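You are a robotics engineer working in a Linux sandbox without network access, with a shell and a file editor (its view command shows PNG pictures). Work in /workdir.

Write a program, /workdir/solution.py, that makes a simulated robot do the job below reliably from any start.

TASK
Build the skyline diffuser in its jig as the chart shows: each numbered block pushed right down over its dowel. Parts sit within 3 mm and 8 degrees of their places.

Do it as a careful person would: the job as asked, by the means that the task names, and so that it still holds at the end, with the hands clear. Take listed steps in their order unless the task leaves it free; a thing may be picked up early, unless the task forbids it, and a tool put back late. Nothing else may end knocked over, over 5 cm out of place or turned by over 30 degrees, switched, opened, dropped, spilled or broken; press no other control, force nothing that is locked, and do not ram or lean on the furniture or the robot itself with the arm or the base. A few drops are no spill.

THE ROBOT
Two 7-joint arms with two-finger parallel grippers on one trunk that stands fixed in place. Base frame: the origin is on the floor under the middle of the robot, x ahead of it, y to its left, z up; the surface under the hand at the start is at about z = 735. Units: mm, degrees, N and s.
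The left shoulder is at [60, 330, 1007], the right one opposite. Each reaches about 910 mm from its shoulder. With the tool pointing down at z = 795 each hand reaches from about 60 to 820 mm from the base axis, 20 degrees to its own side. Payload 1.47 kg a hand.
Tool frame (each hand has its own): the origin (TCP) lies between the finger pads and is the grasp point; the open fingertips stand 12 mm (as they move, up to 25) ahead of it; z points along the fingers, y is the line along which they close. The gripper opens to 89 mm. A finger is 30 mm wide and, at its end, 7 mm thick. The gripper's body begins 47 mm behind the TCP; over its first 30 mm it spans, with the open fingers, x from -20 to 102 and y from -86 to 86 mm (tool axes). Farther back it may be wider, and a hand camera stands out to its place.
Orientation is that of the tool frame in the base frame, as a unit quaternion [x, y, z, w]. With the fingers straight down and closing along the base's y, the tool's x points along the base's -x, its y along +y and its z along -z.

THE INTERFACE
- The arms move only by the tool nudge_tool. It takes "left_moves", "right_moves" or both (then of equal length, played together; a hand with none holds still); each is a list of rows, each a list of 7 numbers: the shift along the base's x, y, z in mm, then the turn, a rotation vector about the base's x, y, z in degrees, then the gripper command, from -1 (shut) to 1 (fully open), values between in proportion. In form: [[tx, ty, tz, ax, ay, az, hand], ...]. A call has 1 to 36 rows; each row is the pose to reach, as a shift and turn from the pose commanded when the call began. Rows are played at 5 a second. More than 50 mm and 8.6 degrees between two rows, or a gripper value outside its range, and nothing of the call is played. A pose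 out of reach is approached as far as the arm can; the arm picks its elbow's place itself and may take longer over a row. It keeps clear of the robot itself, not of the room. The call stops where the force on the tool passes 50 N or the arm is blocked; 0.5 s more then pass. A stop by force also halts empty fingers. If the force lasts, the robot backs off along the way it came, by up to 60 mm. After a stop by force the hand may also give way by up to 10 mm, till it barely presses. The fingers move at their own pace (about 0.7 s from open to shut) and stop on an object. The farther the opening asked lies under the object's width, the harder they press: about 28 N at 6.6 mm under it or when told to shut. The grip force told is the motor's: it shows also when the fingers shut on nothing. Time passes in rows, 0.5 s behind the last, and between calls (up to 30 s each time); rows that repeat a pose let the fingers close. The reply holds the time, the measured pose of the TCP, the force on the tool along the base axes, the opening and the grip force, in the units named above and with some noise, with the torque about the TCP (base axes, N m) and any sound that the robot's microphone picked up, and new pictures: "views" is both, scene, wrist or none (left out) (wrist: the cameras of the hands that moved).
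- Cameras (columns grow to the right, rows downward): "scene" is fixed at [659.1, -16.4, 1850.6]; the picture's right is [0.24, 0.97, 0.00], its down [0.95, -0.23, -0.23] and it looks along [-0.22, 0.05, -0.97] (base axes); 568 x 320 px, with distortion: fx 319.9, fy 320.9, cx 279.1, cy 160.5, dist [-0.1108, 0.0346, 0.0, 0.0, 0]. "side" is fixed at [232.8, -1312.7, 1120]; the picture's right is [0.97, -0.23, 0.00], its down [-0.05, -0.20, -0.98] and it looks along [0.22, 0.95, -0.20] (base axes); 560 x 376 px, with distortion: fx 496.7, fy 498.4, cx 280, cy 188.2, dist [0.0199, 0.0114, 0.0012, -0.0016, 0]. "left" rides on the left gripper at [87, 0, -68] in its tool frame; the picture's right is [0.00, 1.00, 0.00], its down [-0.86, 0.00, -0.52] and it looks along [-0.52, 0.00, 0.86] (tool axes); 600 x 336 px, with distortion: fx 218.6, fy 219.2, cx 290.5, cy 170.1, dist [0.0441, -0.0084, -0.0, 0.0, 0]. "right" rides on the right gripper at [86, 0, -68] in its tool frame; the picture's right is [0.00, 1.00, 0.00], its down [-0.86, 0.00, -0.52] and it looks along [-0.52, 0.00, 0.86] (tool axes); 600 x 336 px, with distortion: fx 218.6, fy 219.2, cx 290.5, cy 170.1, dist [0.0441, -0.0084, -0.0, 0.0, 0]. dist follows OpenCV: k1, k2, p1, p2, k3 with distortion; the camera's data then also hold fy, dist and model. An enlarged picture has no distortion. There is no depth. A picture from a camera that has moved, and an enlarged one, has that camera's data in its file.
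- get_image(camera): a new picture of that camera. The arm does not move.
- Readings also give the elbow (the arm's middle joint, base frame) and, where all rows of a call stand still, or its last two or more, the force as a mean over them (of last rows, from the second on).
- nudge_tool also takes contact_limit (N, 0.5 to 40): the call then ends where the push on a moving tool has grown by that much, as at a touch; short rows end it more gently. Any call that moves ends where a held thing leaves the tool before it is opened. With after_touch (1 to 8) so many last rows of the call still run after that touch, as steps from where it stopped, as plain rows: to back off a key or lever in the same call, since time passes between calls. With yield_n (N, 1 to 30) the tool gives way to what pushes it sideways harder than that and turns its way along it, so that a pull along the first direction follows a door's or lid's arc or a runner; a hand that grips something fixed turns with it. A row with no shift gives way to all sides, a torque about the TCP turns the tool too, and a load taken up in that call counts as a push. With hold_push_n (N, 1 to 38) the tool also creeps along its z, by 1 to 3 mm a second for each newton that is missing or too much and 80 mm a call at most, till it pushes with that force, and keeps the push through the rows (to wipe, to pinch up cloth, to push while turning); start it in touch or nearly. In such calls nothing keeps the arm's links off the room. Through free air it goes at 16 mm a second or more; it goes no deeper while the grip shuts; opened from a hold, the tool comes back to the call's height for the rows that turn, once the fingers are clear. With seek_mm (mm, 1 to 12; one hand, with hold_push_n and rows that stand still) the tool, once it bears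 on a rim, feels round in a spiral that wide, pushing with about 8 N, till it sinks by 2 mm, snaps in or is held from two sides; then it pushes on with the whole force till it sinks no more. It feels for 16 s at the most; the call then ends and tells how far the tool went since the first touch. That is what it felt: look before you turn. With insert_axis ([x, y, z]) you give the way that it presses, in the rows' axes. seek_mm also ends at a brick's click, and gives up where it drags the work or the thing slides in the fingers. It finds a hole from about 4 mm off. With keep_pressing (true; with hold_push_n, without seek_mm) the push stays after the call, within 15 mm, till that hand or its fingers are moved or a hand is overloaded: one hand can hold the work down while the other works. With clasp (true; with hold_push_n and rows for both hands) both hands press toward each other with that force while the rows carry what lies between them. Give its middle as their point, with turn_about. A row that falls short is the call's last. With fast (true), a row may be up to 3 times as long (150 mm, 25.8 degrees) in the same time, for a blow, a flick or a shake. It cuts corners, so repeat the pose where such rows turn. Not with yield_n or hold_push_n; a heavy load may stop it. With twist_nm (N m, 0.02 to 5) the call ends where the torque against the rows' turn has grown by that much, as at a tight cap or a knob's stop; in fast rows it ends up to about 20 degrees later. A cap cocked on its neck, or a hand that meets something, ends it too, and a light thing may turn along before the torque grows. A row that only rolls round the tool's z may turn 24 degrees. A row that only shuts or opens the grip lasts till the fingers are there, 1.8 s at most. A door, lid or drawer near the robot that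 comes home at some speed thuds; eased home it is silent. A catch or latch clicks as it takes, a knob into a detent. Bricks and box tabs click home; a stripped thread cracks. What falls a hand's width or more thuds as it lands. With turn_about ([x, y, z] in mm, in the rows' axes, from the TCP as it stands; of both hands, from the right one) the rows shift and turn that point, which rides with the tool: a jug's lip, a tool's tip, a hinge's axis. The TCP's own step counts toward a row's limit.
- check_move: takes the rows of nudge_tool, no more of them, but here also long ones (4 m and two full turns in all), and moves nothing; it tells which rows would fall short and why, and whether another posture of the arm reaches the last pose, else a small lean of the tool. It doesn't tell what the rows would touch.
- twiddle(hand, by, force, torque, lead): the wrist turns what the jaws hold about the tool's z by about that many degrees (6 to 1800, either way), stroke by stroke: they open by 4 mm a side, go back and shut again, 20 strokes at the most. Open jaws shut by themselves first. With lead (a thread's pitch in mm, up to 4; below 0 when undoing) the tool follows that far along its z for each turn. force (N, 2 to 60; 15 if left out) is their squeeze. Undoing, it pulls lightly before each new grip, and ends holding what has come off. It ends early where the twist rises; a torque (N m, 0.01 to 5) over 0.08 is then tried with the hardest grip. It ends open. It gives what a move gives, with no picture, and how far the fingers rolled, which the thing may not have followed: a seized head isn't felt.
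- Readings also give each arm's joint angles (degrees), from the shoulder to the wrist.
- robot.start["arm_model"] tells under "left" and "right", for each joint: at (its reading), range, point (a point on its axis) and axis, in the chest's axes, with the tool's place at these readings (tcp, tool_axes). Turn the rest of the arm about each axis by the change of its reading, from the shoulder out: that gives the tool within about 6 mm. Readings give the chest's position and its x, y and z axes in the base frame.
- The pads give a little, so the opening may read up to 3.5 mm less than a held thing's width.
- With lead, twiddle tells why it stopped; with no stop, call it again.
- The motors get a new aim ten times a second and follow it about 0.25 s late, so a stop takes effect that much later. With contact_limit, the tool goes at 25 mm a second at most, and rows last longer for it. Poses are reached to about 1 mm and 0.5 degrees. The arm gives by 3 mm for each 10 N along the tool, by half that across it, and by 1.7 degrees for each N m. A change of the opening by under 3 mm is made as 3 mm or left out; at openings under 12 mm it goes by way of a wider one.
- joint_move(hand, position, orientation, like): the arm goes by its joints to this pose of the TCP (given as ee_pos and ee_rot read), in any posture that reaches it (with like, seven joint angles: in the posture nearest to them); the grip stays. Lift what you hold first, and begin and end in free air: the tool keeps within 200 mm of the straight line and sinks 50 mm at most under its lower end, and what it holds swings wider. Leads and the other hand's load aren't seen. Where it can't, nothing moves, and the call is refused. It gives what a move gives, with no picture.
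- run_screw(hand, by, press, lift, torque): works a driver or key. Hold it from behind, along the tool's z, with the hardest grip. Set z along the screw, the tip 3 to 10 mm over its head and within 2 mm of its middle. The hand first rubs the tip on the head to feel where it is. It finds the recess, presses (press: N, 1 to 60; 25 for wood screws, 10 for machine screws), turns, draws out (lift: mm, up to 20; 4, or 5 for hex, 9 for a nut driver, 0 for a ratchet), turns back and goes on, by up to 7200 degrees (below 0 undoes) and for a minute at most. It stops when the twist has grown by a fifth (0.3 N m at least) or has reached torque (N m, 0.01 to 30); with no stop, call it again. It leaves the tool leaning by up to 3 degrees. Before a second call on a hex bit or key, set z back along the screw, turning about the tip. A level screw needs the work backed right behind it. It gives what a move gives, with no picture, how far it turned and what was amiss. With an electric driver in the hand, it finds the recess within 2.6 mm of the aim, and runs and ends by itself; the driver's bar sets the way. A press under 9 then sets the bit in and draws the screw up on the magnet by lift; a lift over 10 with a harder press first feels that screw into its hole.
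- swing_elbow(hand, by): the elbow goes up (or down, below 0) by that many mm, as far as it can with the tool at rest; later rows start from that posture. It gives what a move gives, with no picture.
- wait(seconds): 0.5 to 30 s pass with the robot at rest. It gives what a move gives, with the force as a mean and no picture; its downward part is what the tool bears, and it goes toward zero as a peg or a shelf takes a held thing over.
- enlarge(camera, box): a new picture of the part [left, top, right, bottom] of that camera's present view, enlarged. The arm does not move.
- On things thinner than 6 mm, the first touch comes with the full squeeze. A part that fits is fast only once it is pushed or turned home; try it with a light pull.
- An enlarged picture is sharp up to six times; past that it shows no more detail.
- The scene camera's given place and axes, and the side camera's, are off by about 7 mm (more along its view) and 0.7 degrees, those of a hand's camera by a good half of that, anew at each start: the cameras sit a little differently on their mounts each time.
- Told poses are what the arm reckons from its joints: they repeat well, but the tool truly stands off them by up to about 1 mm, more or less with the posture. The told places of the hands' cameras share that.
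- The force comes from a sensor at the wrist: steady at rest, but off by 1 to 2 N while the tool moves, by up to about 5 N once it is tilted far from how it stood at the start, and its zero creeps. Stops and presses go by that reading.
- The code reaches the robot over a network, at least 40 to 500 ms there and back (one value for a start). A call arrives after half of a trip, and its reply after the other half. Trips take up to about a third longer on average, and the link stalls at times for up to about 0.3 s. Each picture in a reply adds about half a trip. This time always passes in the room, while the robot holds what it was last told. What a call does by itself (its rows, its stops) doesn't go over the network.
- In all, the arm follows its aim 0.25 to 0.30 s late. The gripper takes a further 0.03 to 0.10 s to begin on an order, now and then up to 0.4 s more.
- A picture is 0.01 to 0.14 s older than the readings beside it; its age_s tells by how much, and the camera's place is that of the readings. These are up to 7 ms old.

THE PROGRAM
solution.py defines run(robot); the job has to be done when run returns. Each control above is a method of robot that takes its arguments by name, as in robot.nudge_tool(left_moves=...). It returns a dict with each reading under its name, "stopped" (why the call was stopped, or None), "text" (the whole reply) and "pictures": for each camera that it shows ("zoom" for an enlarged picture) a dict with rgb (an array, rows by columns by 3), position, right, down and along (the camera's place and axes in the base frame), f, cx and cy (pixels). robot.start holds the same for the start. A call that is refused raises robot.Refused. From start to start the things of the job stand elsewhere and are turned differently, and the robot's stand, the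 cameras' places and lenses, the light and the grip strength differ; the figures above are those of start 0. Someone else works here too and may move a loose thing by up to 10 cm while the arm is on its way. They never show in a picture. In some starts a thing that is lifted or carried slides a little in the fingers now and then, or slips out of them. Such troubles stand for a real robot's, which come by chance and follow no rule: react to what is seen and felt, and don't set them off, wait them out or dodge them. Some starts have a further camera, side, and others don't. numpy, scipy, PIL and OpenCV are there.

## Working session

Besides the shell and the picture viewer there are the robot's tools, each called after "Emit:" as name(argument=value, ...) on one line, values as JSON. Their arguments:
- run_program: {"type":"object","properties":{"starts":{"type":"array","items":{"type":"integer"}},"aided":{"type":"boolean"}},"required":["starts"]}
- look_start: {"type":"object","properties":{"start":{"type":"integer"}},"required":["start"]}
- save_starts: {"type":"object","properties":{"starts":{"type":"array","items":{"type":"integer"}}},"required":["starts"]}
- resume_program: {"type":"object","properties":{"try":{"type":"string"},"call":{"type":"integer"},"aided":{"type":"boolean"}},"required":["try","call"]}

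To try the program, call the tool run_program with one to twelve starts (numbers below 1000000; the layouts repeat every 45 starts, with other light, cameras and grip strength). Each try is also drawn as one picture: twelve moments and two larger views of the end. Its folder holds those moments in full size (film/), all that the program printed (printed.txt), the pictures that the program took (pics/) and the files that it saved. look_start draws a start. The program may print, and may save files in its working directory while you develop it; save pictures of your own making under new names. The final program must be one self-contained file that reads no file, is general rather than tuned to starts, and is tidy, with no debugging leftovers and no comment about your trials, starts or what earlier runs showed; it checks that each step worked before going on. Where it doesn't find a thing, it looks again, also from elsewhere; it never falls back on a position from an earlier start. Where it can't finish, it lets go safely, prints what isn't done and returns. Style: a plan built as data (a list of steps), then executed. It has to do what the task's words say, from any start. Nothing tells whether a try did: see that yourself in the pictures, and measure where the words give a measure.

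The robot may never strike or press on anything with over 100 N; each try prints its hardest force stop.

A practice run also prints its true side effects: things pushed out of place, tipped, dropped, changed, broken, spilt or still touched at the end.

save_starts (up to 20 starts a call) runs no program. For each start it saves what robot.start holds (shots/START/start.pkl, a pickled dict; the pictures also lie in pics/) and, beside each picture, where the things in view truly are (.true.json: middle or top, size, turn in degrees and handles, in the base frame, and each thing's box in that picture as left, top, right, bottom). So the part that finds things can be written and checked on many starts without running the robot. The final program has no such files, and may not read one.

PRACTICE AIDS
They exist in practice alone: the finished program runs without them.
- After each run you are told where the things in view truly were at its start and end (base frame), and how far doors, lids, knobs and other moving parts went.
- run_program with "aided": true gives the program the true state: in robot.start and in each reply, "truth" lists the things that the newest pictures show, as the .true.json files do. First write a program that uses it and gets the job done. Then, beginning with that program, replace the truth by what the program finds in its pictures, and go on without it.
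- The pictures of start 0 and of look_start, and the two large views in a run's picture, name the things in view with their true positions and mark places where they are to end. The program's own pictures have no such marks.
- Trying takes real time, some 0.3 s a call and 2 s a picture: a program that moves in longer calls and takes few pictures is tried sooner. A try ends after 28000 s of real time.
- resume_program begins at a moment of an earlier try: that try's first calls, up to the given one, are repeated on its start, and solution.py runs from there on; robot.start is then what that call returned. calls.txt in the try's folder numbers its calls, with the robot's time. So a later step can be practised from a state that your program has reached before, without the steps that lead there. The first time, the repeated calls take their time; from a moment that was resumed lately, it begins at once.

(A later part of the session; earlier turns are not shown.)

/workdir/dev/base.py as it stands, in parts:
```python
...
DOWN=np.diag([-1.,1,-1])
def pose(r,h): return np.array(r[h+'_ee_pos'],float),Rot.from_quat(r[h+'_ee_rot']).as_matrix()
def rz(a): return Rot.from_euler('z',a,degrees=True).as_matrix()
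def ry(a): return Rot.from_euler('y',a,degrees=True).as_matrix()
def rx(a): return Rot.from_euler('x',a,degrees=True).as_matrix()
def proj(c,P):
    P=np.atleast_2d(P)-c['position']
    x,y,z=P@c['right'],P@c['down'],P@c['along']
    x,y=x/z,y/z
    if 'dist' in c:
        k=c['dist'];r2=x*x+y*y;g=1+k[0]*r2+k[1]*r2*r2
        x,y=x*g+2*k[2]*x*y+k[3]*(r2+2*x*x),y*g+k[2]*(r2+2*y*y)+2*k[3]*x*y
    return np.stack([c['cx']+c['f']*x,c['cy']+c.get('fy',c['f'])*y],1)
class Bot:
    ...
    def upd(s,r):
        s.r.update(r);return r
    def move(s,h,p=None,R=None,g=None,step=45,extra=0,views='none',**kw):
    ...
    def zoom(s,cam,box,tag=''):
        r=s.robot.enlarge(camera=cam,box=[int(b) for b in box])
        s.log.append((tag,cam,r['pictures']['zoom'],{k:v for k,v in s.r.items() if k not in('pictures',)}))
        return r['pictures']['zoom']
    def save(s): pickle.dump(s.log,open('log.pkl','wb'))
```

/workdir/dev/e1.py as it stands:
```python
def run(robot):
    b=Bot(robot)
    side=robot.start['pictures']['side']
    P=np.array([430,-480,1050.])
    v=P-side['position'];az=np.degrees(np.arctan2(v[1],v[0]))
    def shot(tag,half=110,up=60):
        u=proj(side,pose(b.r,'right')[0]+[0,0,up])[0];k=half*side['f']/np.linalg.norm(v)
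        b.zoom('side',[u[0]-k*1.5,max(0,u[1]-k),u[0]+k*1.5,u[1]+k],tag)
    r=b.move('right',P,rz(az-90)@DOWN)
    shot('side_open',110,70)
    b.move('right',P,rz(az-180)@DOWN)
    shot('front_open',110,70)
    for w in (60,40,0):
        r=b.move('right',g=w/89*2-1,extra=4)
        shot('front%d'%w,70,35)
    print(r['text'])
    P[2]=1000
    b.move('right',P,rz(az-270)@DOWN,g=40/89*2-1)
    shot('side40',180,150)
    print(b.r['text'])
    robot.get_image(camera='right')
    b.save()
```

Emit:
run_program(starts=[0])

```text
start 0: the program ran to its end; ended at 17 s after 13 calls; force stops 0; side effects: none; picture: runs/006_start0/film.png
truly, at the start (base frame, mm): birch diffuser block middle [476.0, 369.0, 790.0], turned -6.0 degrees; birch diffuser block middle [471.0, 213.0, 750.0], turned 107.0 degrees; walnut diffuser block middle [382.0, 168.0, 785.0], turned -100.0 degrees; cherry diffuser block middle [331.0, -96.0, 755.0], turned 148.0 degrees; oak diffuser block middle [400.0, -269.0, 780.0], turned -81.0 degrees; oak diffuser block middle [423.0, -439.0, 760.0], turned 97.0 degrees; oak diffuser block middle [559.0, 405.0, 800.0], turned -110.0 degrees; walnut diffuser block middle [548.0, 265.0, 805.0], turned 161.0 degrees; cherry diffuser block middle [548.0, 127.0, 795.0], turned -21.0 degrees; birch diffuser block middle [492.0, -203.0, 770.0], turned 145.0 degrees; walnut diffuser block middle [532.0, -321.0, 765.0], turned -53.0 degrees; cherry diffuser block middle [463.0, -329.0, 775.0], turned -90.0 degrees; diffuser board middle [505.0, -20.0, 747.0], turned -90.0 degrees; diffuser chart middle [755.0, -270.0, 868.0], turned -82.0 degrees
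truly, at the end (base frame, mm): birch diffuser block middle [476.0, 369.0, 790.0], turned -6.0 degrees; birch diffuser block middle [471.0, 213.0, 750.0], turned 107.0 degrees; walnut diffuser block middle [382.0, 168.0, 785.0], turned -100.0 degrees; cherry diffuser block middle [331.0, -96.0, 755.0], turned 148.0 degrees; oak diffuser block middle [400.0, -269.0, 780.0], turned -81.0 degrees; oak diffuser block middle [423.0, -439.0, 760.0], turned 97.0 degrees; oak diffuser block middle [559.0, 405.0, 800.0], turned -110.0 degrees; walnut diffuser block middle [548.0, 265.0, 805.0], turned 161.0 degrees; cherry diffuser block middle [548.0, 127.0, 795.0], turned -21.0 degrees; birch diffuser block middle [492.0, -203.0, 770.0], turned 145.0 degrees; walnut diffuser block middle [532.0, -321.0, 765.0], turned -53.0 degrees; cherry diffuser block middle [463.0, -329.0, 775.0], turned -90.0 degrees; binding post pack middle [440.0, -655.0, 746.0], turned -86.0 degrees; spike pack middle [540.0, -655.0, 746.0], turned -86.0 degrees; brown spares box inner wall middle [485.0, -769.0, 736.0], turned to -0.0 degrees (shut 90.0, open 0.0); brown spares box wall top middle [485.0, -797.0, 736.0], turned to -0.0 degrees (shut 90.0, open 0.0)
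truly, parts that move: brown spares box inner wall turns from 90 (shut) to 0 (open) degrees: -0 at the start, -0 to -0 on the way, -0 at the end; brown spares box wall top turns from 90 (shut) to 0 (open) degrees: -0 at the start, -0 to -0 on the way, -0 at the end
right t 2.3 err [-0.5 -0.5 -0.1] [ 0.35  0.07 -0.  ] F [-0.1, 0.0, 0.1] w 88.9 0.1 stop None
right t 5.8 err [ 0.6  0.3 -0.2] [ 0.04  0.32 -0.32] F [-0.1, -0.4, -0.2] w 88.9 0.1 stop None
right t 8.2 err [0.  0.  0.1] [ 0.   -0.    0.16] F [-0.1, -0.5, -0.2] w 60.1 0.0 stop None
right t 10.5 err [0. 0. 0.] [0. 0. 0.] F [-0.1, -0.4, -0.3] w 40.0 0.0 stop None
right t 13.0 err [0. 0. 0.] [0. 0. 0.] F [-0.1, -0.4, -0.3] w 0.0 22.7 stop None
t: 13.0
left_ee_pos: [375.8, 270.1, 1077.0]
left_ee_rot: [0.0, 1.0, 0.0, 0.0]
left_ft_force: [0.1, 0.4, 0.2]
left_mean force: [-0.01, 0.3, 0.19]
left_torque: [-0.05, 0.01, 0.0]
left_gripper_width: 88.9
left_grasp_force: 0.0
left_joint angles: [33.3, -32.2, -16.5, 126.9, -8.7, 84.3, -159.9]
left_elbow: [-27.0, 405.0, 1281.8]
right_ee_pos: [430.6, -479.7, 1049.9]
right_ee_rot: [0.785, 0.619, -0.002, -0.002]
right_ft_force: [-0.1, -0.4, -0.3]
right_mean force: [-0.12, -0.42, -0.28]
right_torque: [0.07, -0.01, -0.01]
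right_gripper_width: 0.0
right_grasp_force: 22.7
right_joint angles: [39.1, -26.0, -49.8, 118.2, -19.9, 80.3, -80.6]
right_elbow: [9.0, -423.0, 1285.1]
right joints allow a turn about the tool's z of: [270.0, -130.0]
chest position: [0.1, -0.0, 1007.0]
chest axes: [[1.0, 0.0, 0.0], [0.0, 1.0, 0.0], [0.0, 0.0, 1.0]]
right t 16.5 err [-0.3 -0.2 -0.1] [ 0.01  0.11 -0.23] F [0.0, -0.5, -0.5] w 40.0 0.1 stop None
t: 16.5
left_ee_pos: [375.8, 270.1, 1077.0]
left_ee_rot: [0.0, 1.0, 0.0, 0.0]
left_ft_force: [0.2, 0.2, -0.4]
left_torque: [-0.03, 0.03, 0.0]
left_gripper_width: 88.9
left_grasp_force: 0.1
left_joint angles: [33.3, -32.2, -16.5, 126.9, -8.7, 84.3, -159.9]
left_elbow: [-27.0, 405.0, 1281.8]
right_ee_pos: [429.7, -480.2, 999.9]
right_ee_rot: [0.993, -0.118, -0.001, 0.0]
right_ft_force: [0.0, -0.5, -0.5]
right_torque: [0.06, 0.0, -0.01]
right_gripper_width: 40.0
right_grasp_force: 0.1
right_joint angles: [20.6, -19.0, -38.1, 126.4, -12.4, 69.3, 2.1]
right_elbow: [19.1, -380.0, 1297.0]
right joints allow a turn about the tool's z of: [180.0, -220.0]
chest position: [0.1, -0.0, 1007.0]
chest axes: [[1.0, 0.0, 0.0], [0.0, 1.0, 0.0], [0.0, 0.0, 1.0]]
```

```bash
cd /workdir; cat > tmp/g.py <<'E'
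import sys;sys.path.insert(0,'dev')
from base import *
import glob
L=pickle.load(open(sorted(glob.glob('runs/*/log.pkl'))[-1],'rb'))
ims=[]
for tag,cam,c,r in L:
    p,R=pose(r,'right')
    ax=R[:,0] if 'side' in tag else R[:,1]
    S=2.4 if tag in('side_open','front_open') else 1.5 if tag=='side40' else 3.6
    W,H=620,560
    u,v=np.meshgrid((np.arange(W)-W/2)/S,(np.arange(H)-H*0.8)/S)
    P=p+u[...,None]*ax+v[...,None]*R[:,2]
    q=proj(c,P.reshape(-1,3)).reshape(H,W,2).astype(np.float32)
    im=cv2.remap(c['rgb'][:,:,::-1],q[...,0],q[...,1],cv2.INTER_CUBIC)
    im=(255*(im/255.)**0.55).astype(np.uint8)
    for k in range(-300,301,20):
        x=int(W/2+k*S);y=int(H*.8+k*S)
        cv2.line(im,(x,0),(x,H),(0,0,255) if k==0 else (0,200,0),1);cv2.line(im,(0,y),(W,y),(0,0,255) if k==0 else (0,200,0),1)
        cv2.putText(im,str(k),(x+1,H-5),0,.35,(0,255,255));cv2.putText(im,str(k),(0,y-2),0,.35,(0,255,255))
    ims.append(im)
cv2.imwrite('tmp/a.png',np.vstack([np.hstack(ims[i:i+3]) for i in (0,3)]))
E
python3 tmp/g.py
```

```text
(no output)
```

View /workdir/tmp/a.png

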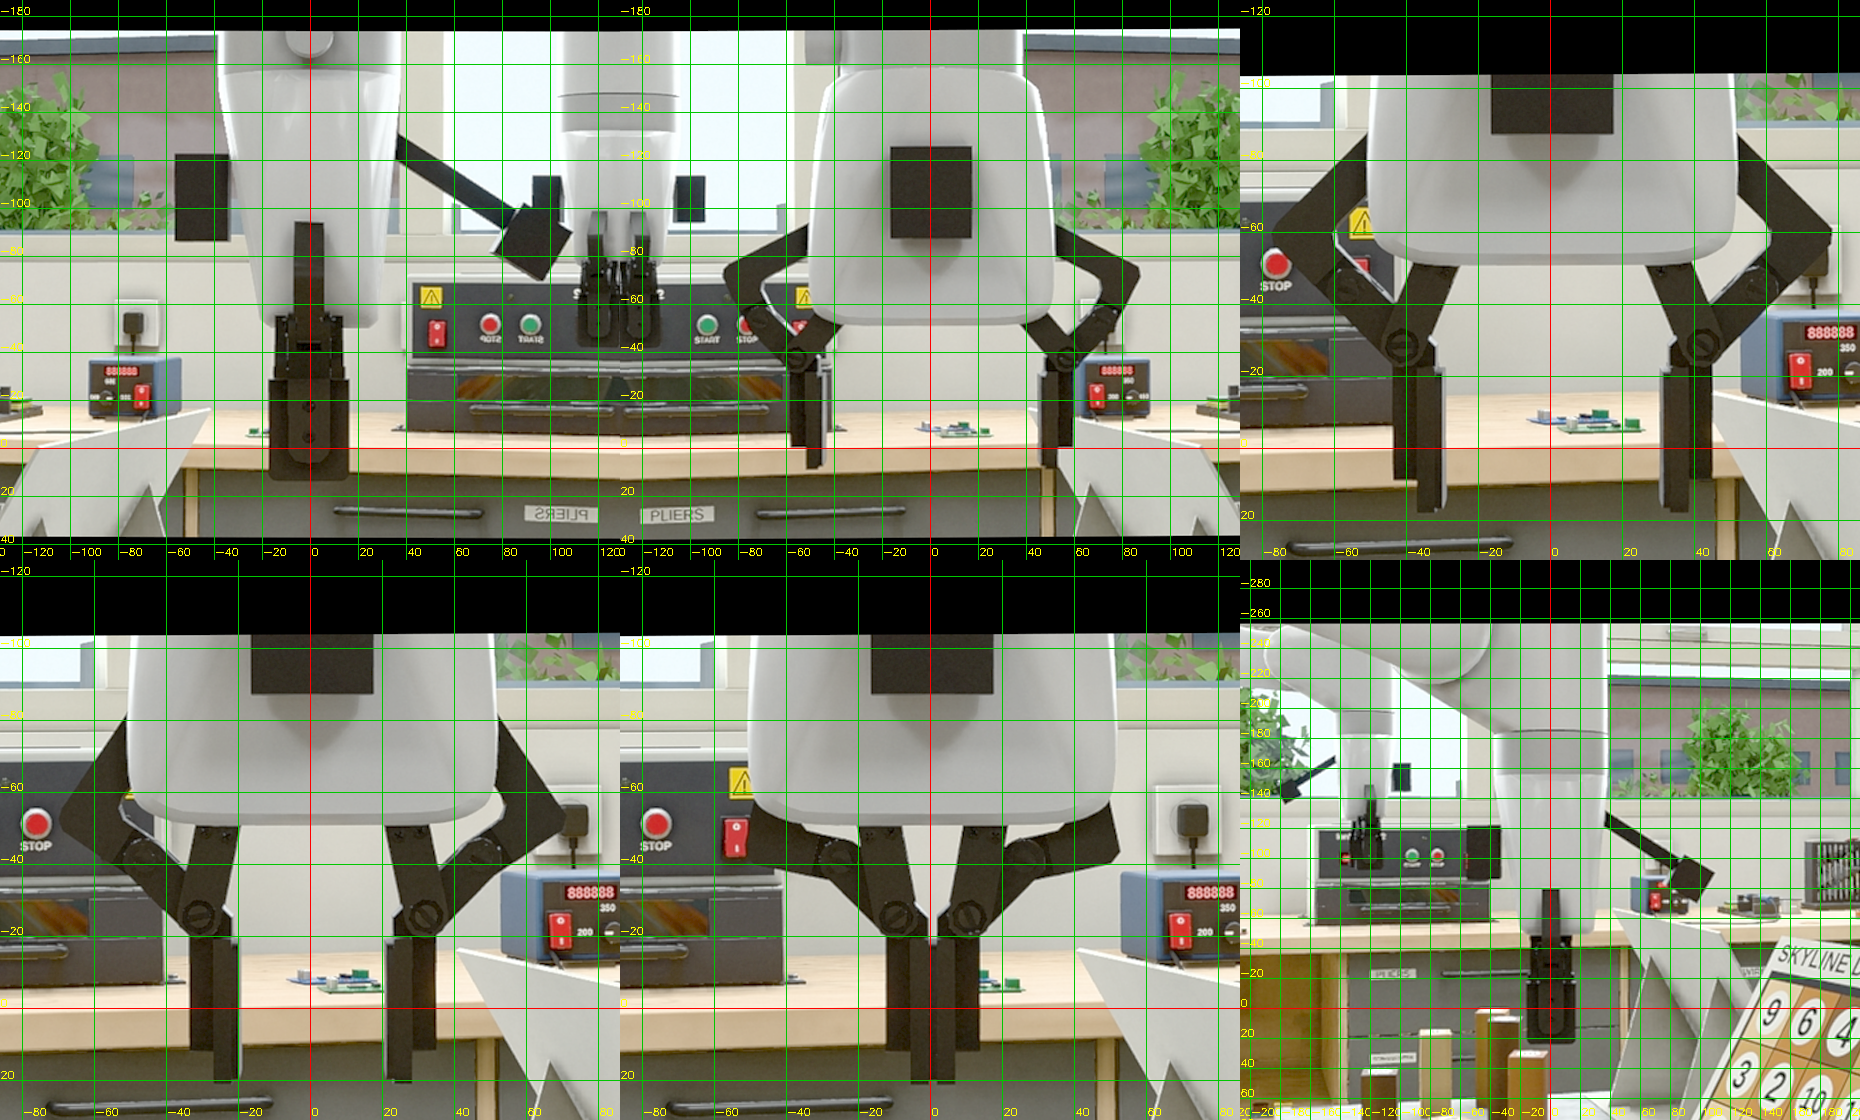

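```bash
cd /workdir; cat > dev/e2.py <<'E'
def truth(b,h):
    return [t for t in b.robot.start['truth'] if 'block' in t['name'] and abs(t['size'][2]-h)<1][0]
def zoom_at(b,cam,c,P,half,tag):
    # c: base camera dict for intrinsics
    p,R=pose(b.r,cam); p0,R0=pose(b.robot.start,cam); c0=b.robot.start['pictures'][cam]
    T=R@R0.T
    c=dict(c0,position=p+T@(c0['position']-p0),right=T@c0['right'],down=T@c0['down'],along=T@c0['along'])
    u=proj(c,P)[0];k=half*c['f']/((P-c['position'])@c['along'])
    return b.zoom(cam,[max(0,u[0]-k),max(0,u[1]-k),min(600,u[0]+k),min(336,u[1]+k)],tag)
def run(robot):
    b=Bot(robot)
    B=np.array([505,-20,747.])
    b.move('left',[350,450,1050])
    for yaw,tilt,dist in ((0,0,260),(-90,0,260),(-90,31,260),(-180,31,260),(-180,0,260),(-270,0,260),(-180,10,330)):
        R=rz(yaw)@DOWN@ry(tilt)
        ax=R@np.array([-.36,0,.933])
        p=B-dist*ax-R@[87,0,-68]
        p[2]=max(p[2],910)
        b.move('right',p,R,extra=1)
        zoom_at(b,'right',None,B,105,'board')
    t=truth(b,90);c=np.array(t['centre']);R=rz(t['yaw']-90)@DOWN
    b.move('right',[c[0],c[1],930],R,g=60/89*2-1)
    b.move('right',[c[0],c[1],825],R)
    b.zoom('right',[0,0,600,336],'pre')
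    b.move('right',g=-1,extra=2)
    b.zoom('right',[0,0,600,336],'held')
    b.move('right',[c[0],c[1],1000],R)
    b.zoom('right',[150,100,450,336],'held')
    print(b.r['text'])
    R2=rx(-70)@rz(-180)@DOWN
    b.move('right',[430,-500,1050],R2)
    side=robot.start['pictures']['side']
    u=proj(side,pose(b.r,'right')[0]+R2[:,2]*70)[0]
    b.zoom('side',[u[0]-45,u[1]-30,u[0]+45,u[1]+30],'bottom')
    b.zoom('right',[150,100,450,336],'held')
    b.move('right',[c[0],c[1],1000],R)
    b.move('right',[c[0],c[1],826],R)
    b.move('right',g=0.4,extra=2)
    b.move('right',[c[0],c[1],1000],R)
    b.save()
E
cat dev/base.py dev/e2.py > solution.py
cat > tmp/sheet.py <<'E'
import sys,glob,pickle,cv2,numpy as np
f=sys.argv[1] if len(sys.argv)>1 and sys.argv[1].endswith('pkl') else sorted(glob.glob('runs/*/log.pkl'))[-1]
L=pickle.load(open(f,'rb'))
ims=[]
for l in L:
    im=cv2.resize(l[2]['rgb'][:,:,::-1],(600,336));cv2.putText(im,str(len(ims))+' '+l[0],(3,15),0,.5,(0,0,255));ims.append(im)
while len(ims)%3: ims.append(ims[0]*0)
cv2.imwrite('tmp/a.png',np.vstack([np.hstack(ims[i:i+3]) for i in range(0,len(ims),3)]))
E
```

```text
(no output)
```

Emit:
run_program(starts=[0], aided=true)

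```text
start 0: the program ran to its end; ended at 41 s after 29 calls; force stops 0; side effects: none; picture: runs/007_start0/film.png
truly, at the start (base frame, mm): birch diffuser block middle [476.0, 369.0, 790.0], turned -6.0 degrees; birch diffuser block middle [471.0, 213.0, 750.0], turned 107.0 degrees; walnut diffuser block middle [382.0, 168.0, 785.0], turned -100.0 degrees; cherry diffuser block middle [331.0, -96.0, 755.0], turned 148.0 degrees; oak diffuser block middle [400.0, -269.0, 780.0], turned -81.0 degrees; oak diffuser block middle [423.0, -439.0, 760.0], turned 97.0 degrees; oak diffuser block middle [559.0, 405.0, 800.0], turned -110.0 degrees; walnut diffuser block middle [548.0, 265.0, 805.0], turned 161.0 degrees; cherry diffuser block middle [548.0, 127.0, 795.0], turned -21.0 degrees; birch diffuser block middle [492.0, -203.0, 770.0], turned 145.0 degrees; walnut diffuser block middle [532.0, -321.0, 765.0], turned -53.0 degrees; cherry diffuser block middle [463.0, -329.0, 775.0], turned -90.0 degrees; diffuser board middle [505.0, -20.0, 747.0], turned -90.0 degrees; diffuser chart middle [755.0, -270.0, 868.0], turned -82.0 degrees
truly, at the end (base frame, mm): birch diffuser block middle [476.0, 369.0, 790.0], turned -6.0 degrees; birch diffuser block middle [471.0, 213.0, 750.0], turned 107.0 degrees; walnut diffuser block middle [382.0, 168.0, 785.0], turned -100.0 degrees; cherry diffuser block middle [331.0, -96.0, 755.0], turned 148.0 degrees; oak diffuser block middle [400.0, -270.0, 780.0], turned -81.0 degrees; oak diffuser block middle [423.0, -439.0, 760.0], turned 97.0 degrees; oak diffuser block middle [559.0, 405.0, 800.0], turned -110.0 degrees; walnut diffuser block middle [548.0, 265.0, 805.0], turned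 161.0 degrees; cherry diffuser block middle [548.0, 127.0, 795.0], turned -21.0 degrees; birch diffuser block middle [492.0, -203.0, 770.0], turned 145.0 degrees; walnut diffuser block middle [532.0, -321.0, 765.0], turned -53.0 degrees; cherry diffuser block middle [463.0, -329.0, 775.0], turned -90.0 degrees; diffuser board middle [505.0, -20.0, 747.0], turned -90.0 degrees; diffuser chart middle [755.0, -270.0, 868.0], turned -82.0 degrees
truly, parts that move: brown spares box inner wall turns from 90 (shut) to 0 (open) degrees: -0 at the start, -0 to -0 on the way, -0 at the end; brown spares box wall top turns from 90 (shut) to 0 (open) degrees: -0 at the start, -0 to -0 on the way, -0 at the end
left t 1.7 err [-0.1  0.5 -0.7] [-0.23  0.   -0.11] F [-0.1, -0.5, 0.0] w 88.9 0.1 stop None
right t 3.6 err [-0.1  0.3  0.1] [-0.11  0.11  0.  ] F [-0.2, -0.3, 0.1] w 88.9 0.1 stop None
right t 7.3 err [0.1 0.  0.6] [ 0.   -0.16  0.08] F [0.0, -0.1, -0.1] w 88.9 0.1 stop None
right t 9.4 err [ 0.2 -0.1 -0.8] [-0.08  0.26 -0.01] F [0.1, -0.4, -0.3] w 88.9 0.1 stop None
right t 13.1 err [-1.   0.1  0.1] [-0.19 -0.1  -0.17] F [0.1, -0.1, 0.0] w 88.9 0.1 stop None
right t 15.1 err [ 1.2 -0.4 -0.4] [0.34 0.34 0.11] F [-0.1, 0.0, -0.1] w 88.9 0.0 stop None
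right t 18.8 err [-0.6  0.5  0.6] [-0.    0.32 -0.16] F [0.1, -0.5, -0.2] w 88.9 0.0 stop None
right t 22.5 err [ 0.4 -0.7  0.5] [ 0.1  -0.44  0.12] F [0.1, -0.1, 0.0] w 88.9 0.1 stop None
right t 25.1 err [-0.4  0.6 -0.4] [0.09 0.35 0.06] F [0.1, -0.2, -0.2] w 60.1 0.1 stop None
right t 26.4 err [ 0.1 -0.8 -0.2] [-0.25  0.21  0.06] F [-0.3, -0.4, 0.0] w 60.1 0.1 stop None
right t 28.5 err [0.  0.  0.5] [ 0.14 -0.33  0.  ] F [0.1, -0.3, -0.1] w 40.0 28.2 stop None
right t 30.4 err [-0.4  0.4 -1.3] [-0.11 -0.01  0.06] F [0.2, -0.1, -1.2] w 40.0 27.4 stop None
t: 30.4
left_ee_pos: [350.0, 450.3, 1049.6]
left_ee_rot: [0.0, 1.0, 0.0, 0.0]
left_ft_force: [0.3, 0.3, -0.3]
left_torque: [-0.05, 0.03, -0.01]
left_gripper_width: 88.9
left_grasp_force: 0.0
left_joint angles: [39.5, -49.2, -41.3, 130.8, -30.0, 90.2, -170.4]
left_elbow: [-68.9, 481.0, 1228.1]
right_ee_pos: [399.6, -268.6, 998.7]
right_ee_rot: [0.997, 0.079, 0.0, 0.001]
right_ft_force: [0.2, -0.1, -1.2]
right_torque: [0.02, 0.02, -0.01]
right_gripper_width: 40.0
right_grasp_force: 27.4
right_joint angles: [31.0, -26.9, -17.6, 136.0, -8.5, 70.0, 9.0]
right_elbow: [-7.0, -388.9, 1290.9]
right joints allow a turn about the tool's z of: [180.0, -250.0]
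chest position: [0.2, -0.0, 1007.0]
chest axes: [[1.0, 0.0, -0.0001], [0.0, 1.0, 0.0], [0.0001, 0.0, 1.0]]
right t 33.3 err [0.5 0.3 1.4] [ 0.36 -0.25  0.04] F [-0.2, -0.2, -1.7] w 40.0 27.7 stop None
right t 36.6 err [ 0.1  0.2 -0.1] [-0.25  0.21  0.06] F [-0.2, -0.4, -0.9] w 40.0 28.0 stop None
right t 38.2 err [-0.3 -0.4  0.5] [-0.11 -0.01  0.06] F [-0.2, -0.3, -0.9] w 40.0 27.8 stop None
right t 39.7 err [-0.2  0.  -0.3] [0. 0. 0.] F [0.0, -0.3, 0.2] w 61.9 0.0 stop None
right t 41.3 err [ 0.5  0.  -0.6] [ 0.14 -0.33 -0.05] F [0.3, -0.2, 0.1] w 61.9 0.1 stop None
```

```bash
cd /workdir; python3 tmp/sheet.py; grep "^right t" runs/007*/printed.txt
```

```text
right t 3.6 err [-0.1  0.3  0.1] [-0.11  0.11  0.  ] F [-0.2, -0.3, 0.1] w 88.9 0.1 stop None
right t 7.3 err [0.1 0.  0.6] [ 0.   -0.16  0.08] F [0.0, -0.1, -0.1] w 88.9 0.1 stop None
right t 9.4 err [ 0.2 -0.1 -0.8] [-0.08  0.26 -0.01] F [0.1, -0.4, -0.3] w 88.9 0.1 stop None
right t 13.1 err [-1.   0.1  0.1] [-0.19 -0.1  -0.17] F [0.1, -0.1, 0.0] w 88.9 0.1 stop None
right t 15.1 err [ 1.2 -0.4 -0.4] [0.34 0.34 0.11] F [-0.1, 0.0, -0.1] w 88.9 0.0 stop None
right t 18.8 err [-0.6  0.5  0.6] [-0.    0.32 -0.16] F [0.1, -0.5, -0.2] w 88.9 0.0 stop None
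right t 22.5 err [ 0.4 -0.7  0.5] [ 0.1  -0.44  0.12] F [0.1, -0.1, 0.0] w 88.9 0.1 stop None
right t 25.1 err [-0.4  0.6 -0.4] [0.09 0.35 0.06] F [0.1, -0.2, -0.2] w 60.1 0.1 stop None
right t 26.4 err [ 0.1 -0.8 -0.2] [-0.25  0.21  0.06] F [-0.3, -0.4, 0.0] w 60.1 0.1 stop None
right t 28.5 err [0.  0.  0.5] [ 0.14 -0.33  0.  ] F [0.1, -0.3, -0.1] w 40.0 28.2 stop None
right t 30.4 err [-0.4  0.4 -1.3] [-0.11 -0.01  0.06] F [0.2, -0.1, -1.2] w 40.0 27.4 stop None
right t 33.3 err [0.5 0.3 1.4] [ 0.36 -0.25  0.04] F [-0.2, -0.2, -1.7] w 40.0 27.7 stop None
right t 36.6 err [ 0.1  0.2 -0.1] [-0.25  0.21  0.06] F [-0.2, -0.4, -0.9] w 40.0 28.0 stop None
right t 38.2 err [-0.3 -0.4  0.5] [-0.11 -0.01  0.06] F [-0.2, -0.3, -0.9] w 40.0 27.8 stop None
right t 39.7 err [-0.2  0.  -0.3] [0. 0. 0.] F [0.0, -0.3, 0.2] w 61.9 0.0 stop None
right t 41.3 err [ 0.5  0.  -0.6] [ 0.14 -0.33 -0.05] F [0.3, -0.2, 0.1] w 61.9 0.1 stop None
```

View /workdir/tmp/a.png

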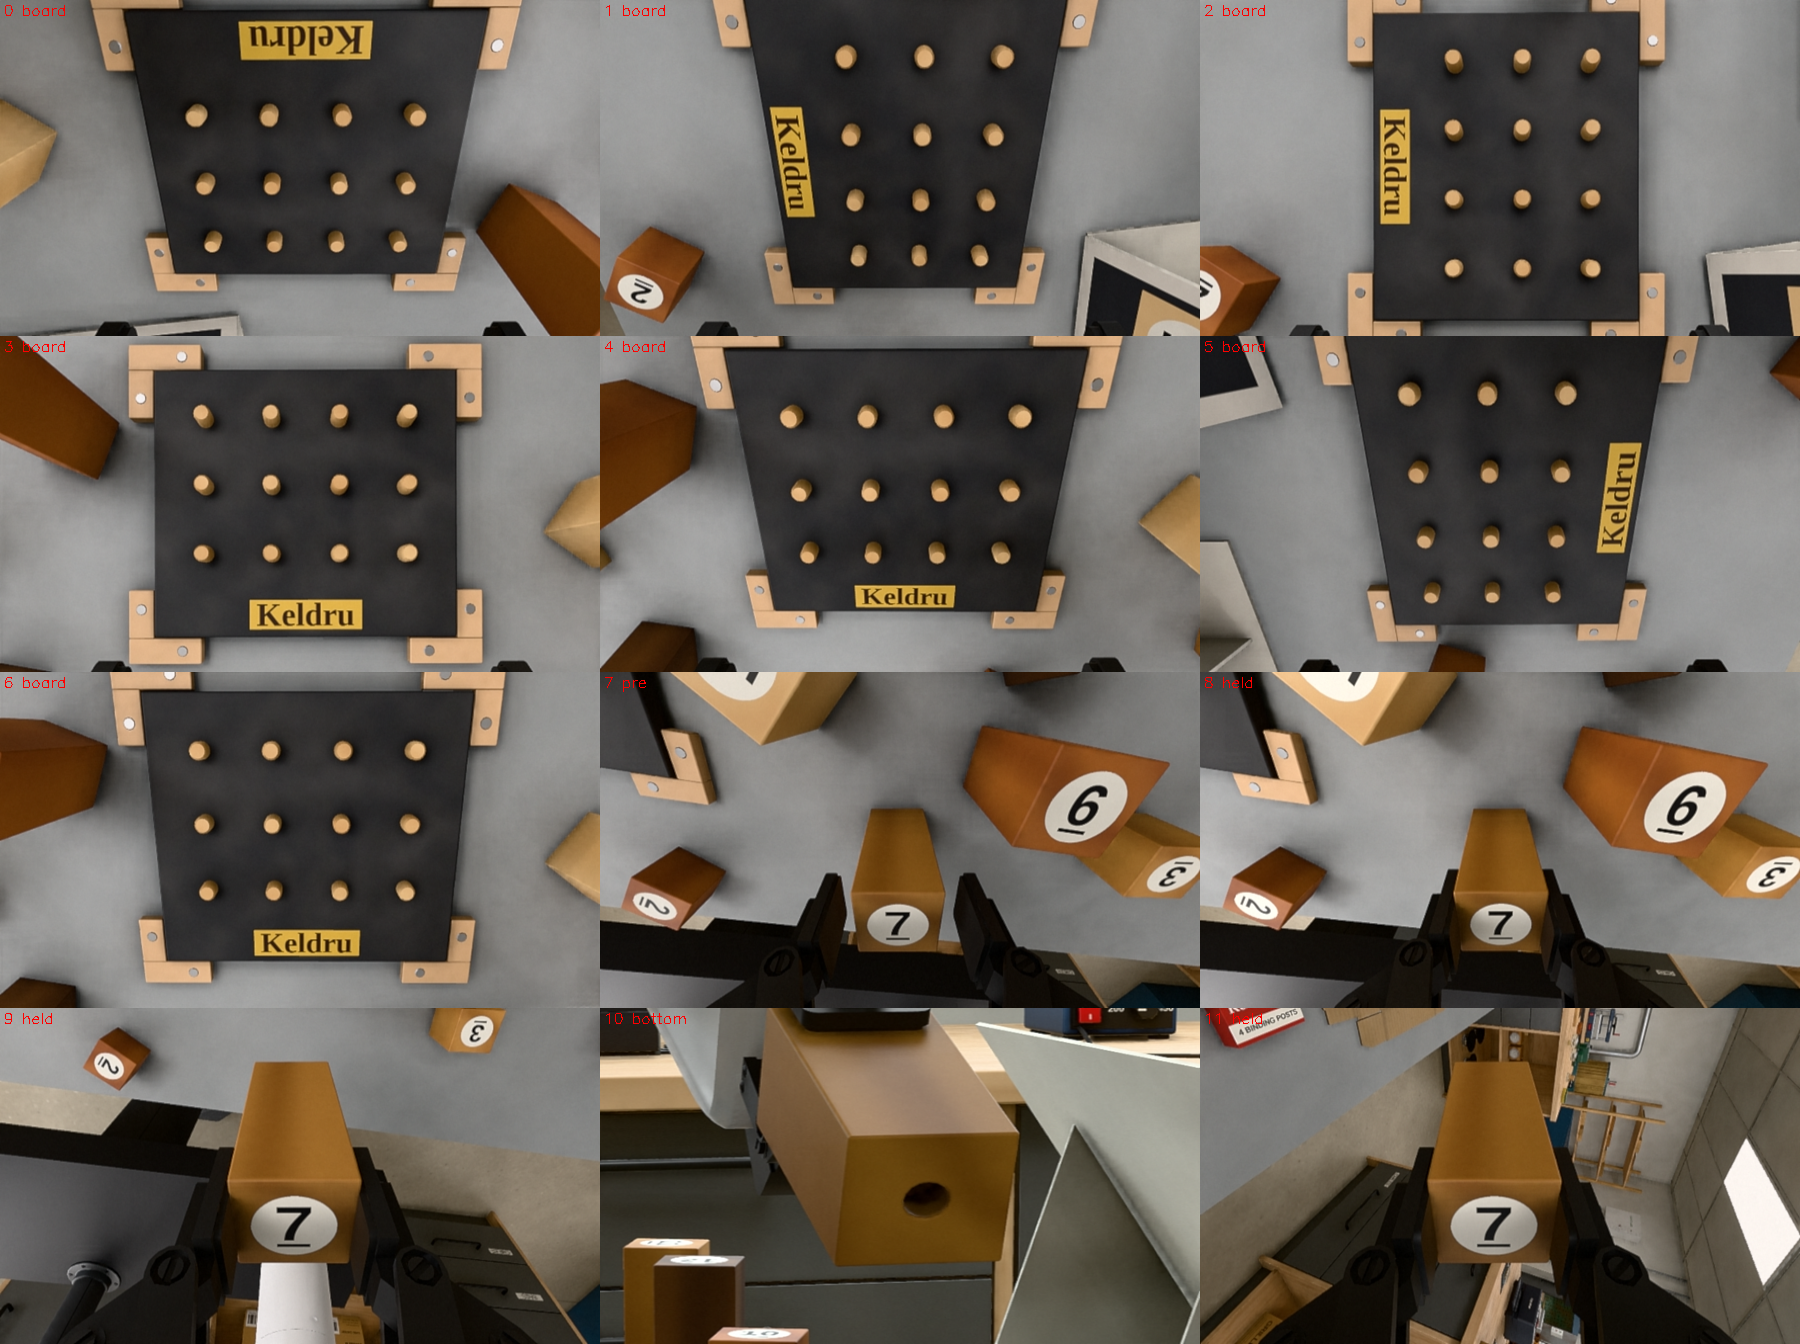

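```bash
cd /workdir; python3 -c "
import pickle,cv2,numpy as np
L=pickle.load(open('runs/007_start0/log.pkl','rb'))
a=cv2.resize(L[4][2]['rgb'][50:300,150:450,::-1],None,fx=3,fy=3,interpolation=cv2.INTER_CUBIC)
b=cv2.resize(L[10][2]['rgb'][50:300,150:450,::-1],None,fx=3,fy=3,interpolation=cv2.INTER_CUBIC)
cv2.imwrite('tmp/a.png',np.hstack([a,b]))
for l in L[:7]: print({k:v for k,v in l[2].items() if k!='rgb'}, l[3]['right_ee_pos'],l[3]['right_ee_rot'])
"
```

```text
{'position': array([412. , -19.8, 989.9]), 'right': array([0.0023, 1.    , 0.0012]), 'down': array([ 0.856 , -0.0026,  0.5171]), 'along': array([ 5.171e-01, -1.000e-04, -8.560e-01]), 'f': 411.0, 'cx': 300.8, 'cy': 238.5, 'age_s': 0.11} [498.3, -19.7, 921.7] [0.0, 1.0, -0.001, -0.001]
{'position': array([504.6,  73. , 989.7]), 'right': array([1.    , 0.0014, 0.0035]), 'down': array([-7.000e-04, -8.572e-01,  5.150e-01]), 'along': array([ 0.0038, -0.515 , -0.8572]), 'f': 411.0, 'cx': 301.7, 'cy': 238.5, 'age_s': 0.118} [505.1, -13.4, 922.2] [0.707, 0.708, 0.001, 0.001]
{'position': array([ 505.5,  -65.2, 1012. ]), 'right': array([ 1.0e+00, -3.0e-04, -4.3e-03]), 'down': array([-3.0e-04, -1.0e+00,  2.3e-03]), 'along': array([-0.0043, -0.0023, -1.    ]), 'f': 424.8, 'cx': 299.9, 'cy': 239.1, 'age_s': 0.119} [505.2, -104.4, 909.2] [0.682, 0.681, 0.187, -0.19]
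{'position': array([ 459.,  -20., 1013.]), 'right': array([-0.0032, -1.    ,  0.0021]), 'down': array([-1.0e+00,  3.2e-03,  5.0e-04]), 'along': array([-5.0e-04, -2.1e-03, -1.0e+00]), 'f': 424.8, 'cx': 301.7, 'cy': 239.1, 'age_s': 0.127} [419.7, -19.9, 910.1] [0.963, -0.001, 0.268, 0.002]
{'position': array([599.5, -20.8, 989.2]), 'right': array([-6.0e-04, -1.0e+00, -7.1e-03]), 'down': array([-0.8545, -0.0033,  0.5194]), 'along': array([-0.5194,  0.0064, -0.8545]), 'f': 411.0, 'cx': 299.9, 'cy': 238.5, 'age_s': 0.104} [512.8, -20.4, 921.2] [1.0, 0.001, -0.003, -0.003]
{'position': array([ 504.7, -112.7,  990.1]), 'right': array([-1.    ,  0.0041,  0.0054]), 'down': array([0.0063, 0.8551, 0.5184]), 'along': array([-0.0024,  0.5185, -0.8551]), 'f': 411.0, 'cx': 303.6, 'cy': 240.4, 'age_s': 0.126} [504.4, -26.1, 922.2] [-0.706, 0.708, 0.002, -0.002]
{'position': array([ 567.9,  -20.8, 1071.3]), 'right': array([ 7.0e-04, -1.0e+00, -3.5e-03]), 'down': array([-0.9354, -0.0019,  0.3537]), 'along': array([-0.3537,  0.003 , -0.9353]), 'f': 523.8, 'cx': 302.3, 'cy': 255.6, 'age_s': 0.101} [495.1, -20.7, 989.3] [0.996, 0.001, 0.091, -0.001]
```

View /workdir/tmp/a.png

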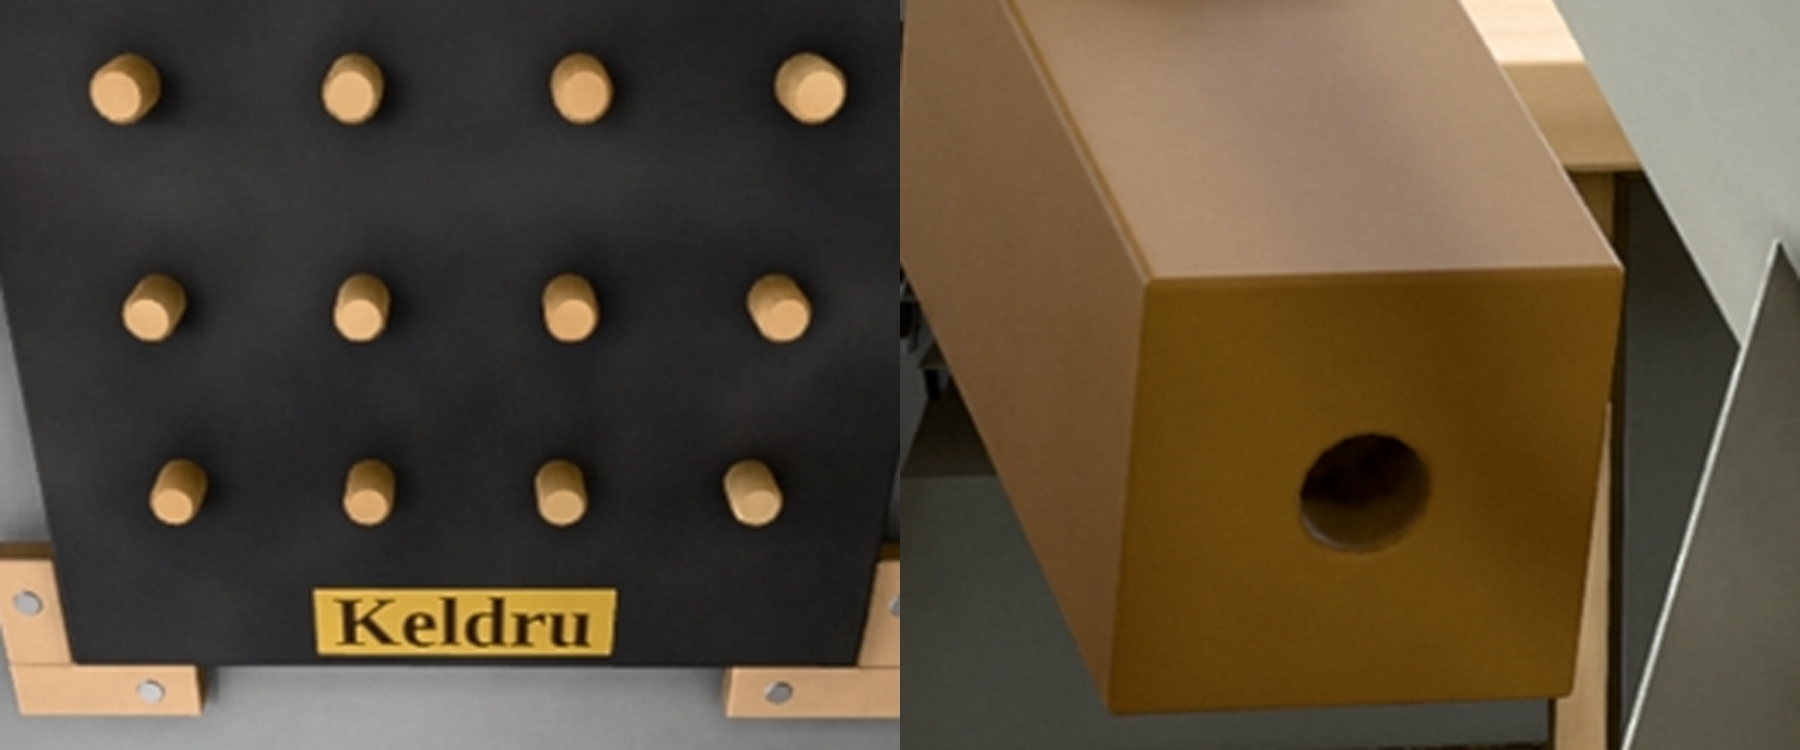

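```bash
cd /workdir; cat > tmp/ba.py <<'E'
import sys;sys.path.insert(0,'dev')
from base import *
from scipy.optimize import least_squares
L=pickle.load(open('runs/007_start0/log.pkl','rb'))[:7]
def grid(x,y,a,z,p):
    g=np.array([[(1-i)*p,(1.5-j)*p,0] for i in range(3) for j in range(4)])
    return g@rz(a).T+[x,y,z]
obs=[]
for tag,cam,c,r in L:
    im=c['rgb'].astype(float)
    v=im[...,0]-im[...,2]*.5
    n,lab,st,cen=cv2.connectedComponentsWithStats((im[...,0]>75).astype(np.uint8))
    u=proj(c,grid(515,-20,0,753,42))
    k=np.argmin(np.linalg.norm(u[:,None]-cen[None],axis=2),1)
    obs.append(cen[k]);print(st[k,4])
def fix(c,d):
    A=np.stack([c['right'],c['down'],c['along']],1);U,_,V=np.linalg.svd(A);A=U@V
    B=A@Rot.from_rotvec(d[3:6],degrees=True).as_matrix()
    return dict(c,position=c['position']+A@d[:3],right=B[:,0],down=B[:,1],along=B[:,2])
def res(x):
    G=grid(*x[6:11]);return np.concatenate([(proj(fix(l[2],x),G)-o).ravel() for l,o in zip(L,obs)])
s=least_squares(res,np.r_[np.zeros(6),515,-20,0,753,42])
print(s.x.round(2),s.fun.std());J=s.jac;print((np.sqrt(np.diag(np.linalg.inv(J.T@J)))*s.fun.std()).round(2))
print(s.fun.reshape(7,12,2).mean(1).round(2),s.fun.reshape(7,12,2).std(1).round(2))
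# rectify onto the board top
c=fix(L[3][2],s.x);ims=[]
for i in (3,4,0):
  c=fix(L[i][2],s.x)
  u,v=np.meshgrid(np.arange(-120,120,.4),np.arange(-120,120,.4))
  P=np.stack([s.x[6]-v,s.x[7]-u,0*u+747],-1)
  q=proj(c,P.reshape(-1,3)).reshape(*u.shape,2).astype(np.float32)
  im=cv2.remap(c['rgb'][:,:,::-1],q[...,0],q[...,1],cv2.INTER_CUBIC)
  for k in range(-120,120,20):
    x=int((k+120)/.4);cv2.line(im,(x,0),(x,600),(0,160,0),1);cv2.line(im,(0,x),(600,x),(0,160,0),1);cv2.putText(im,str(k),(x,12),0,.35,(0,0,255));cv2.putText(im,str(k),(0,x),0,.35,(0,0,255))
  ims.append(im)
cv2.imwrite('tmp/a.png',np.hstack(ims))
E
python3 tmp/ba.py
```

```text
[296 281 288 295 328 314 314 331 374 348 349 388]
[419 355 320 292 379 339 302 277 395 341 311 283]
[356 325 291 294 339 303 260 257 335 301 273 275]
[355 334 340 356 316 294 294 324 290 257 267 310]
[409 366 374 425 329 327 331 358 288 287 291 311]
[247 278 326 408 232 263 307 367 232 270 303 384]
[335 296 296 339 297 281 284 305 281 273 281 298]
[-1.8600e+00  2.9000e-01  2.1500e+00 -3.0000e-02 -3.1000e-01  7.4000e-01
  5.1478e+02 -1.9540e+01 -7.4000e-01  7.5266e+02  4.1350e+01] 0.3600398512289038
[0.25 0.42 1.37 0.06 0.09 0.35 0.06 0.06 0.36 0.11 0.22]
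[[ 0.19  0.15]
 [ 0.26  0.23]
 [-0.34 -0.12]
 [-0.8   0.11]
 [ 0.4  -0.04]
 [-0.02 -0.36]
 [ 0.27  0.03]] [[0.1  0.19]
 [0.12 0.28]
 [0.12 0.17]
 [0.13 0.1 ]
 [0.07 0.12]
 [0.17 0.46]
 [0.11 0.11]]
```

View /workdir/tmp/a.png

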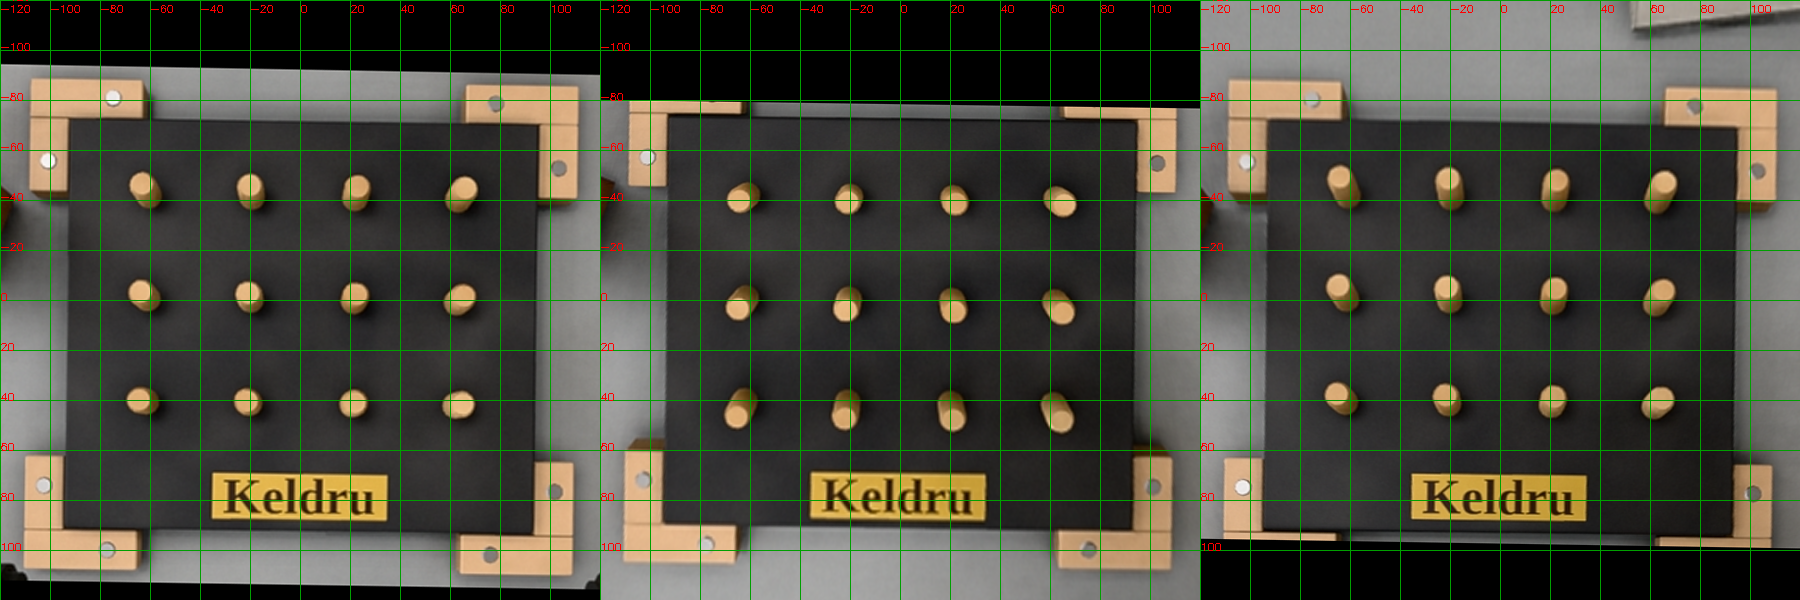

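```bash
cd /workdir; cat > dev/e3.py <<'E'
def truth(b,h):
    return [t for t in b.robot.start['truth'] if 'block' in t['name'] and abs(t['size'][2]-h)<1][0]
def rel(b,h,rows,**kw):
    r=b.upd(b.robot.nudge_tool(**{h+'_moves':[[*map(float,d),0,0,0,b.g[h]] for d in rows]},views='none',**kw))
    print('  t',r['t'],r[h+'_ee_pos'],'F',r[h+'_ft_force'],r.get(h+'_mean force'),'T',r[h+'_torque'],'w',r[h+'_gripper_width'],r['stopped'],[l for l in r['text'].split('\n') if not l.startswith(('left_','right_','chest','t:','right joints'))])
    return r
def run(robot):
    b=Bot(robot)
    b.move('left',[350,450,1050])
    t=truth(b,90);c=np.array(t['centre']);R=rz(t['yaw']-90)@DOWN
    b.move('right',[c[0],c[1],930],R,g=60/89*2-1)
    b.move('right',[c[0],c[1],825],R)
    b.move('right',g=-1,extra=2)
    z0=b.r['right_ee_pos'][2]
    b.move('right',[c[0],c[1],960],R)
    R=rz(-180)@DOWN
    D=np.array([515,-41.,z0+12])
    b.move('right',[D[0],D[1],960],R)
    b.move('right',D+[0,0,15],R)
    b.move('right',D+[0,0,15],R)
    print('seat z',D[2])
    for i in range(20):
        r=rel(b,'right',[[0,0,-1.2]]*2)
        if r['right_ft_force'][2]>30: break
    b.zoom('right',[150,60,450,336],'in')
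    for i in range(14):
        r=rel(b,'right',[[0,0,2]]*2)
    for off in ([1,0],[2,0],[3,0],[-2,0],[0,2],[0,-2],[0,3],[-3,0]):
        print('off',off)
        b.move('right',D+[*off,16],R)
        b.move('right',D+[*off,16],R)
        rel(b,'right',[[0,0,-2*k] for k in range(1,11)],contact_limit=8)
        rel(b,'right',[[0,0,0]]*2)
        b.zoom('right',[150,60,450,336],str(off))
        rel(b,'right',[[0,0,5*k] for k in range(1,5)])
    b.move('right',D+[3,0,16],R)
    print('seek')
    rel(b,'right',[[0,0,-1*k] for k in range(1,11)],contact_limit=3)
    rel(b,'right',[[0,0,0]]*5,hold_push_n=15,seek_mm=5)
    b.zoom('right',[150,60,450,336],'seek')
    b.move('right',g=0.4,extra=2)
    b.move('right',D+[0,0,100],R)
    b.save()
E
cat dev/base.py dev/e3.py > solution.py
```

```text
(no output)
```

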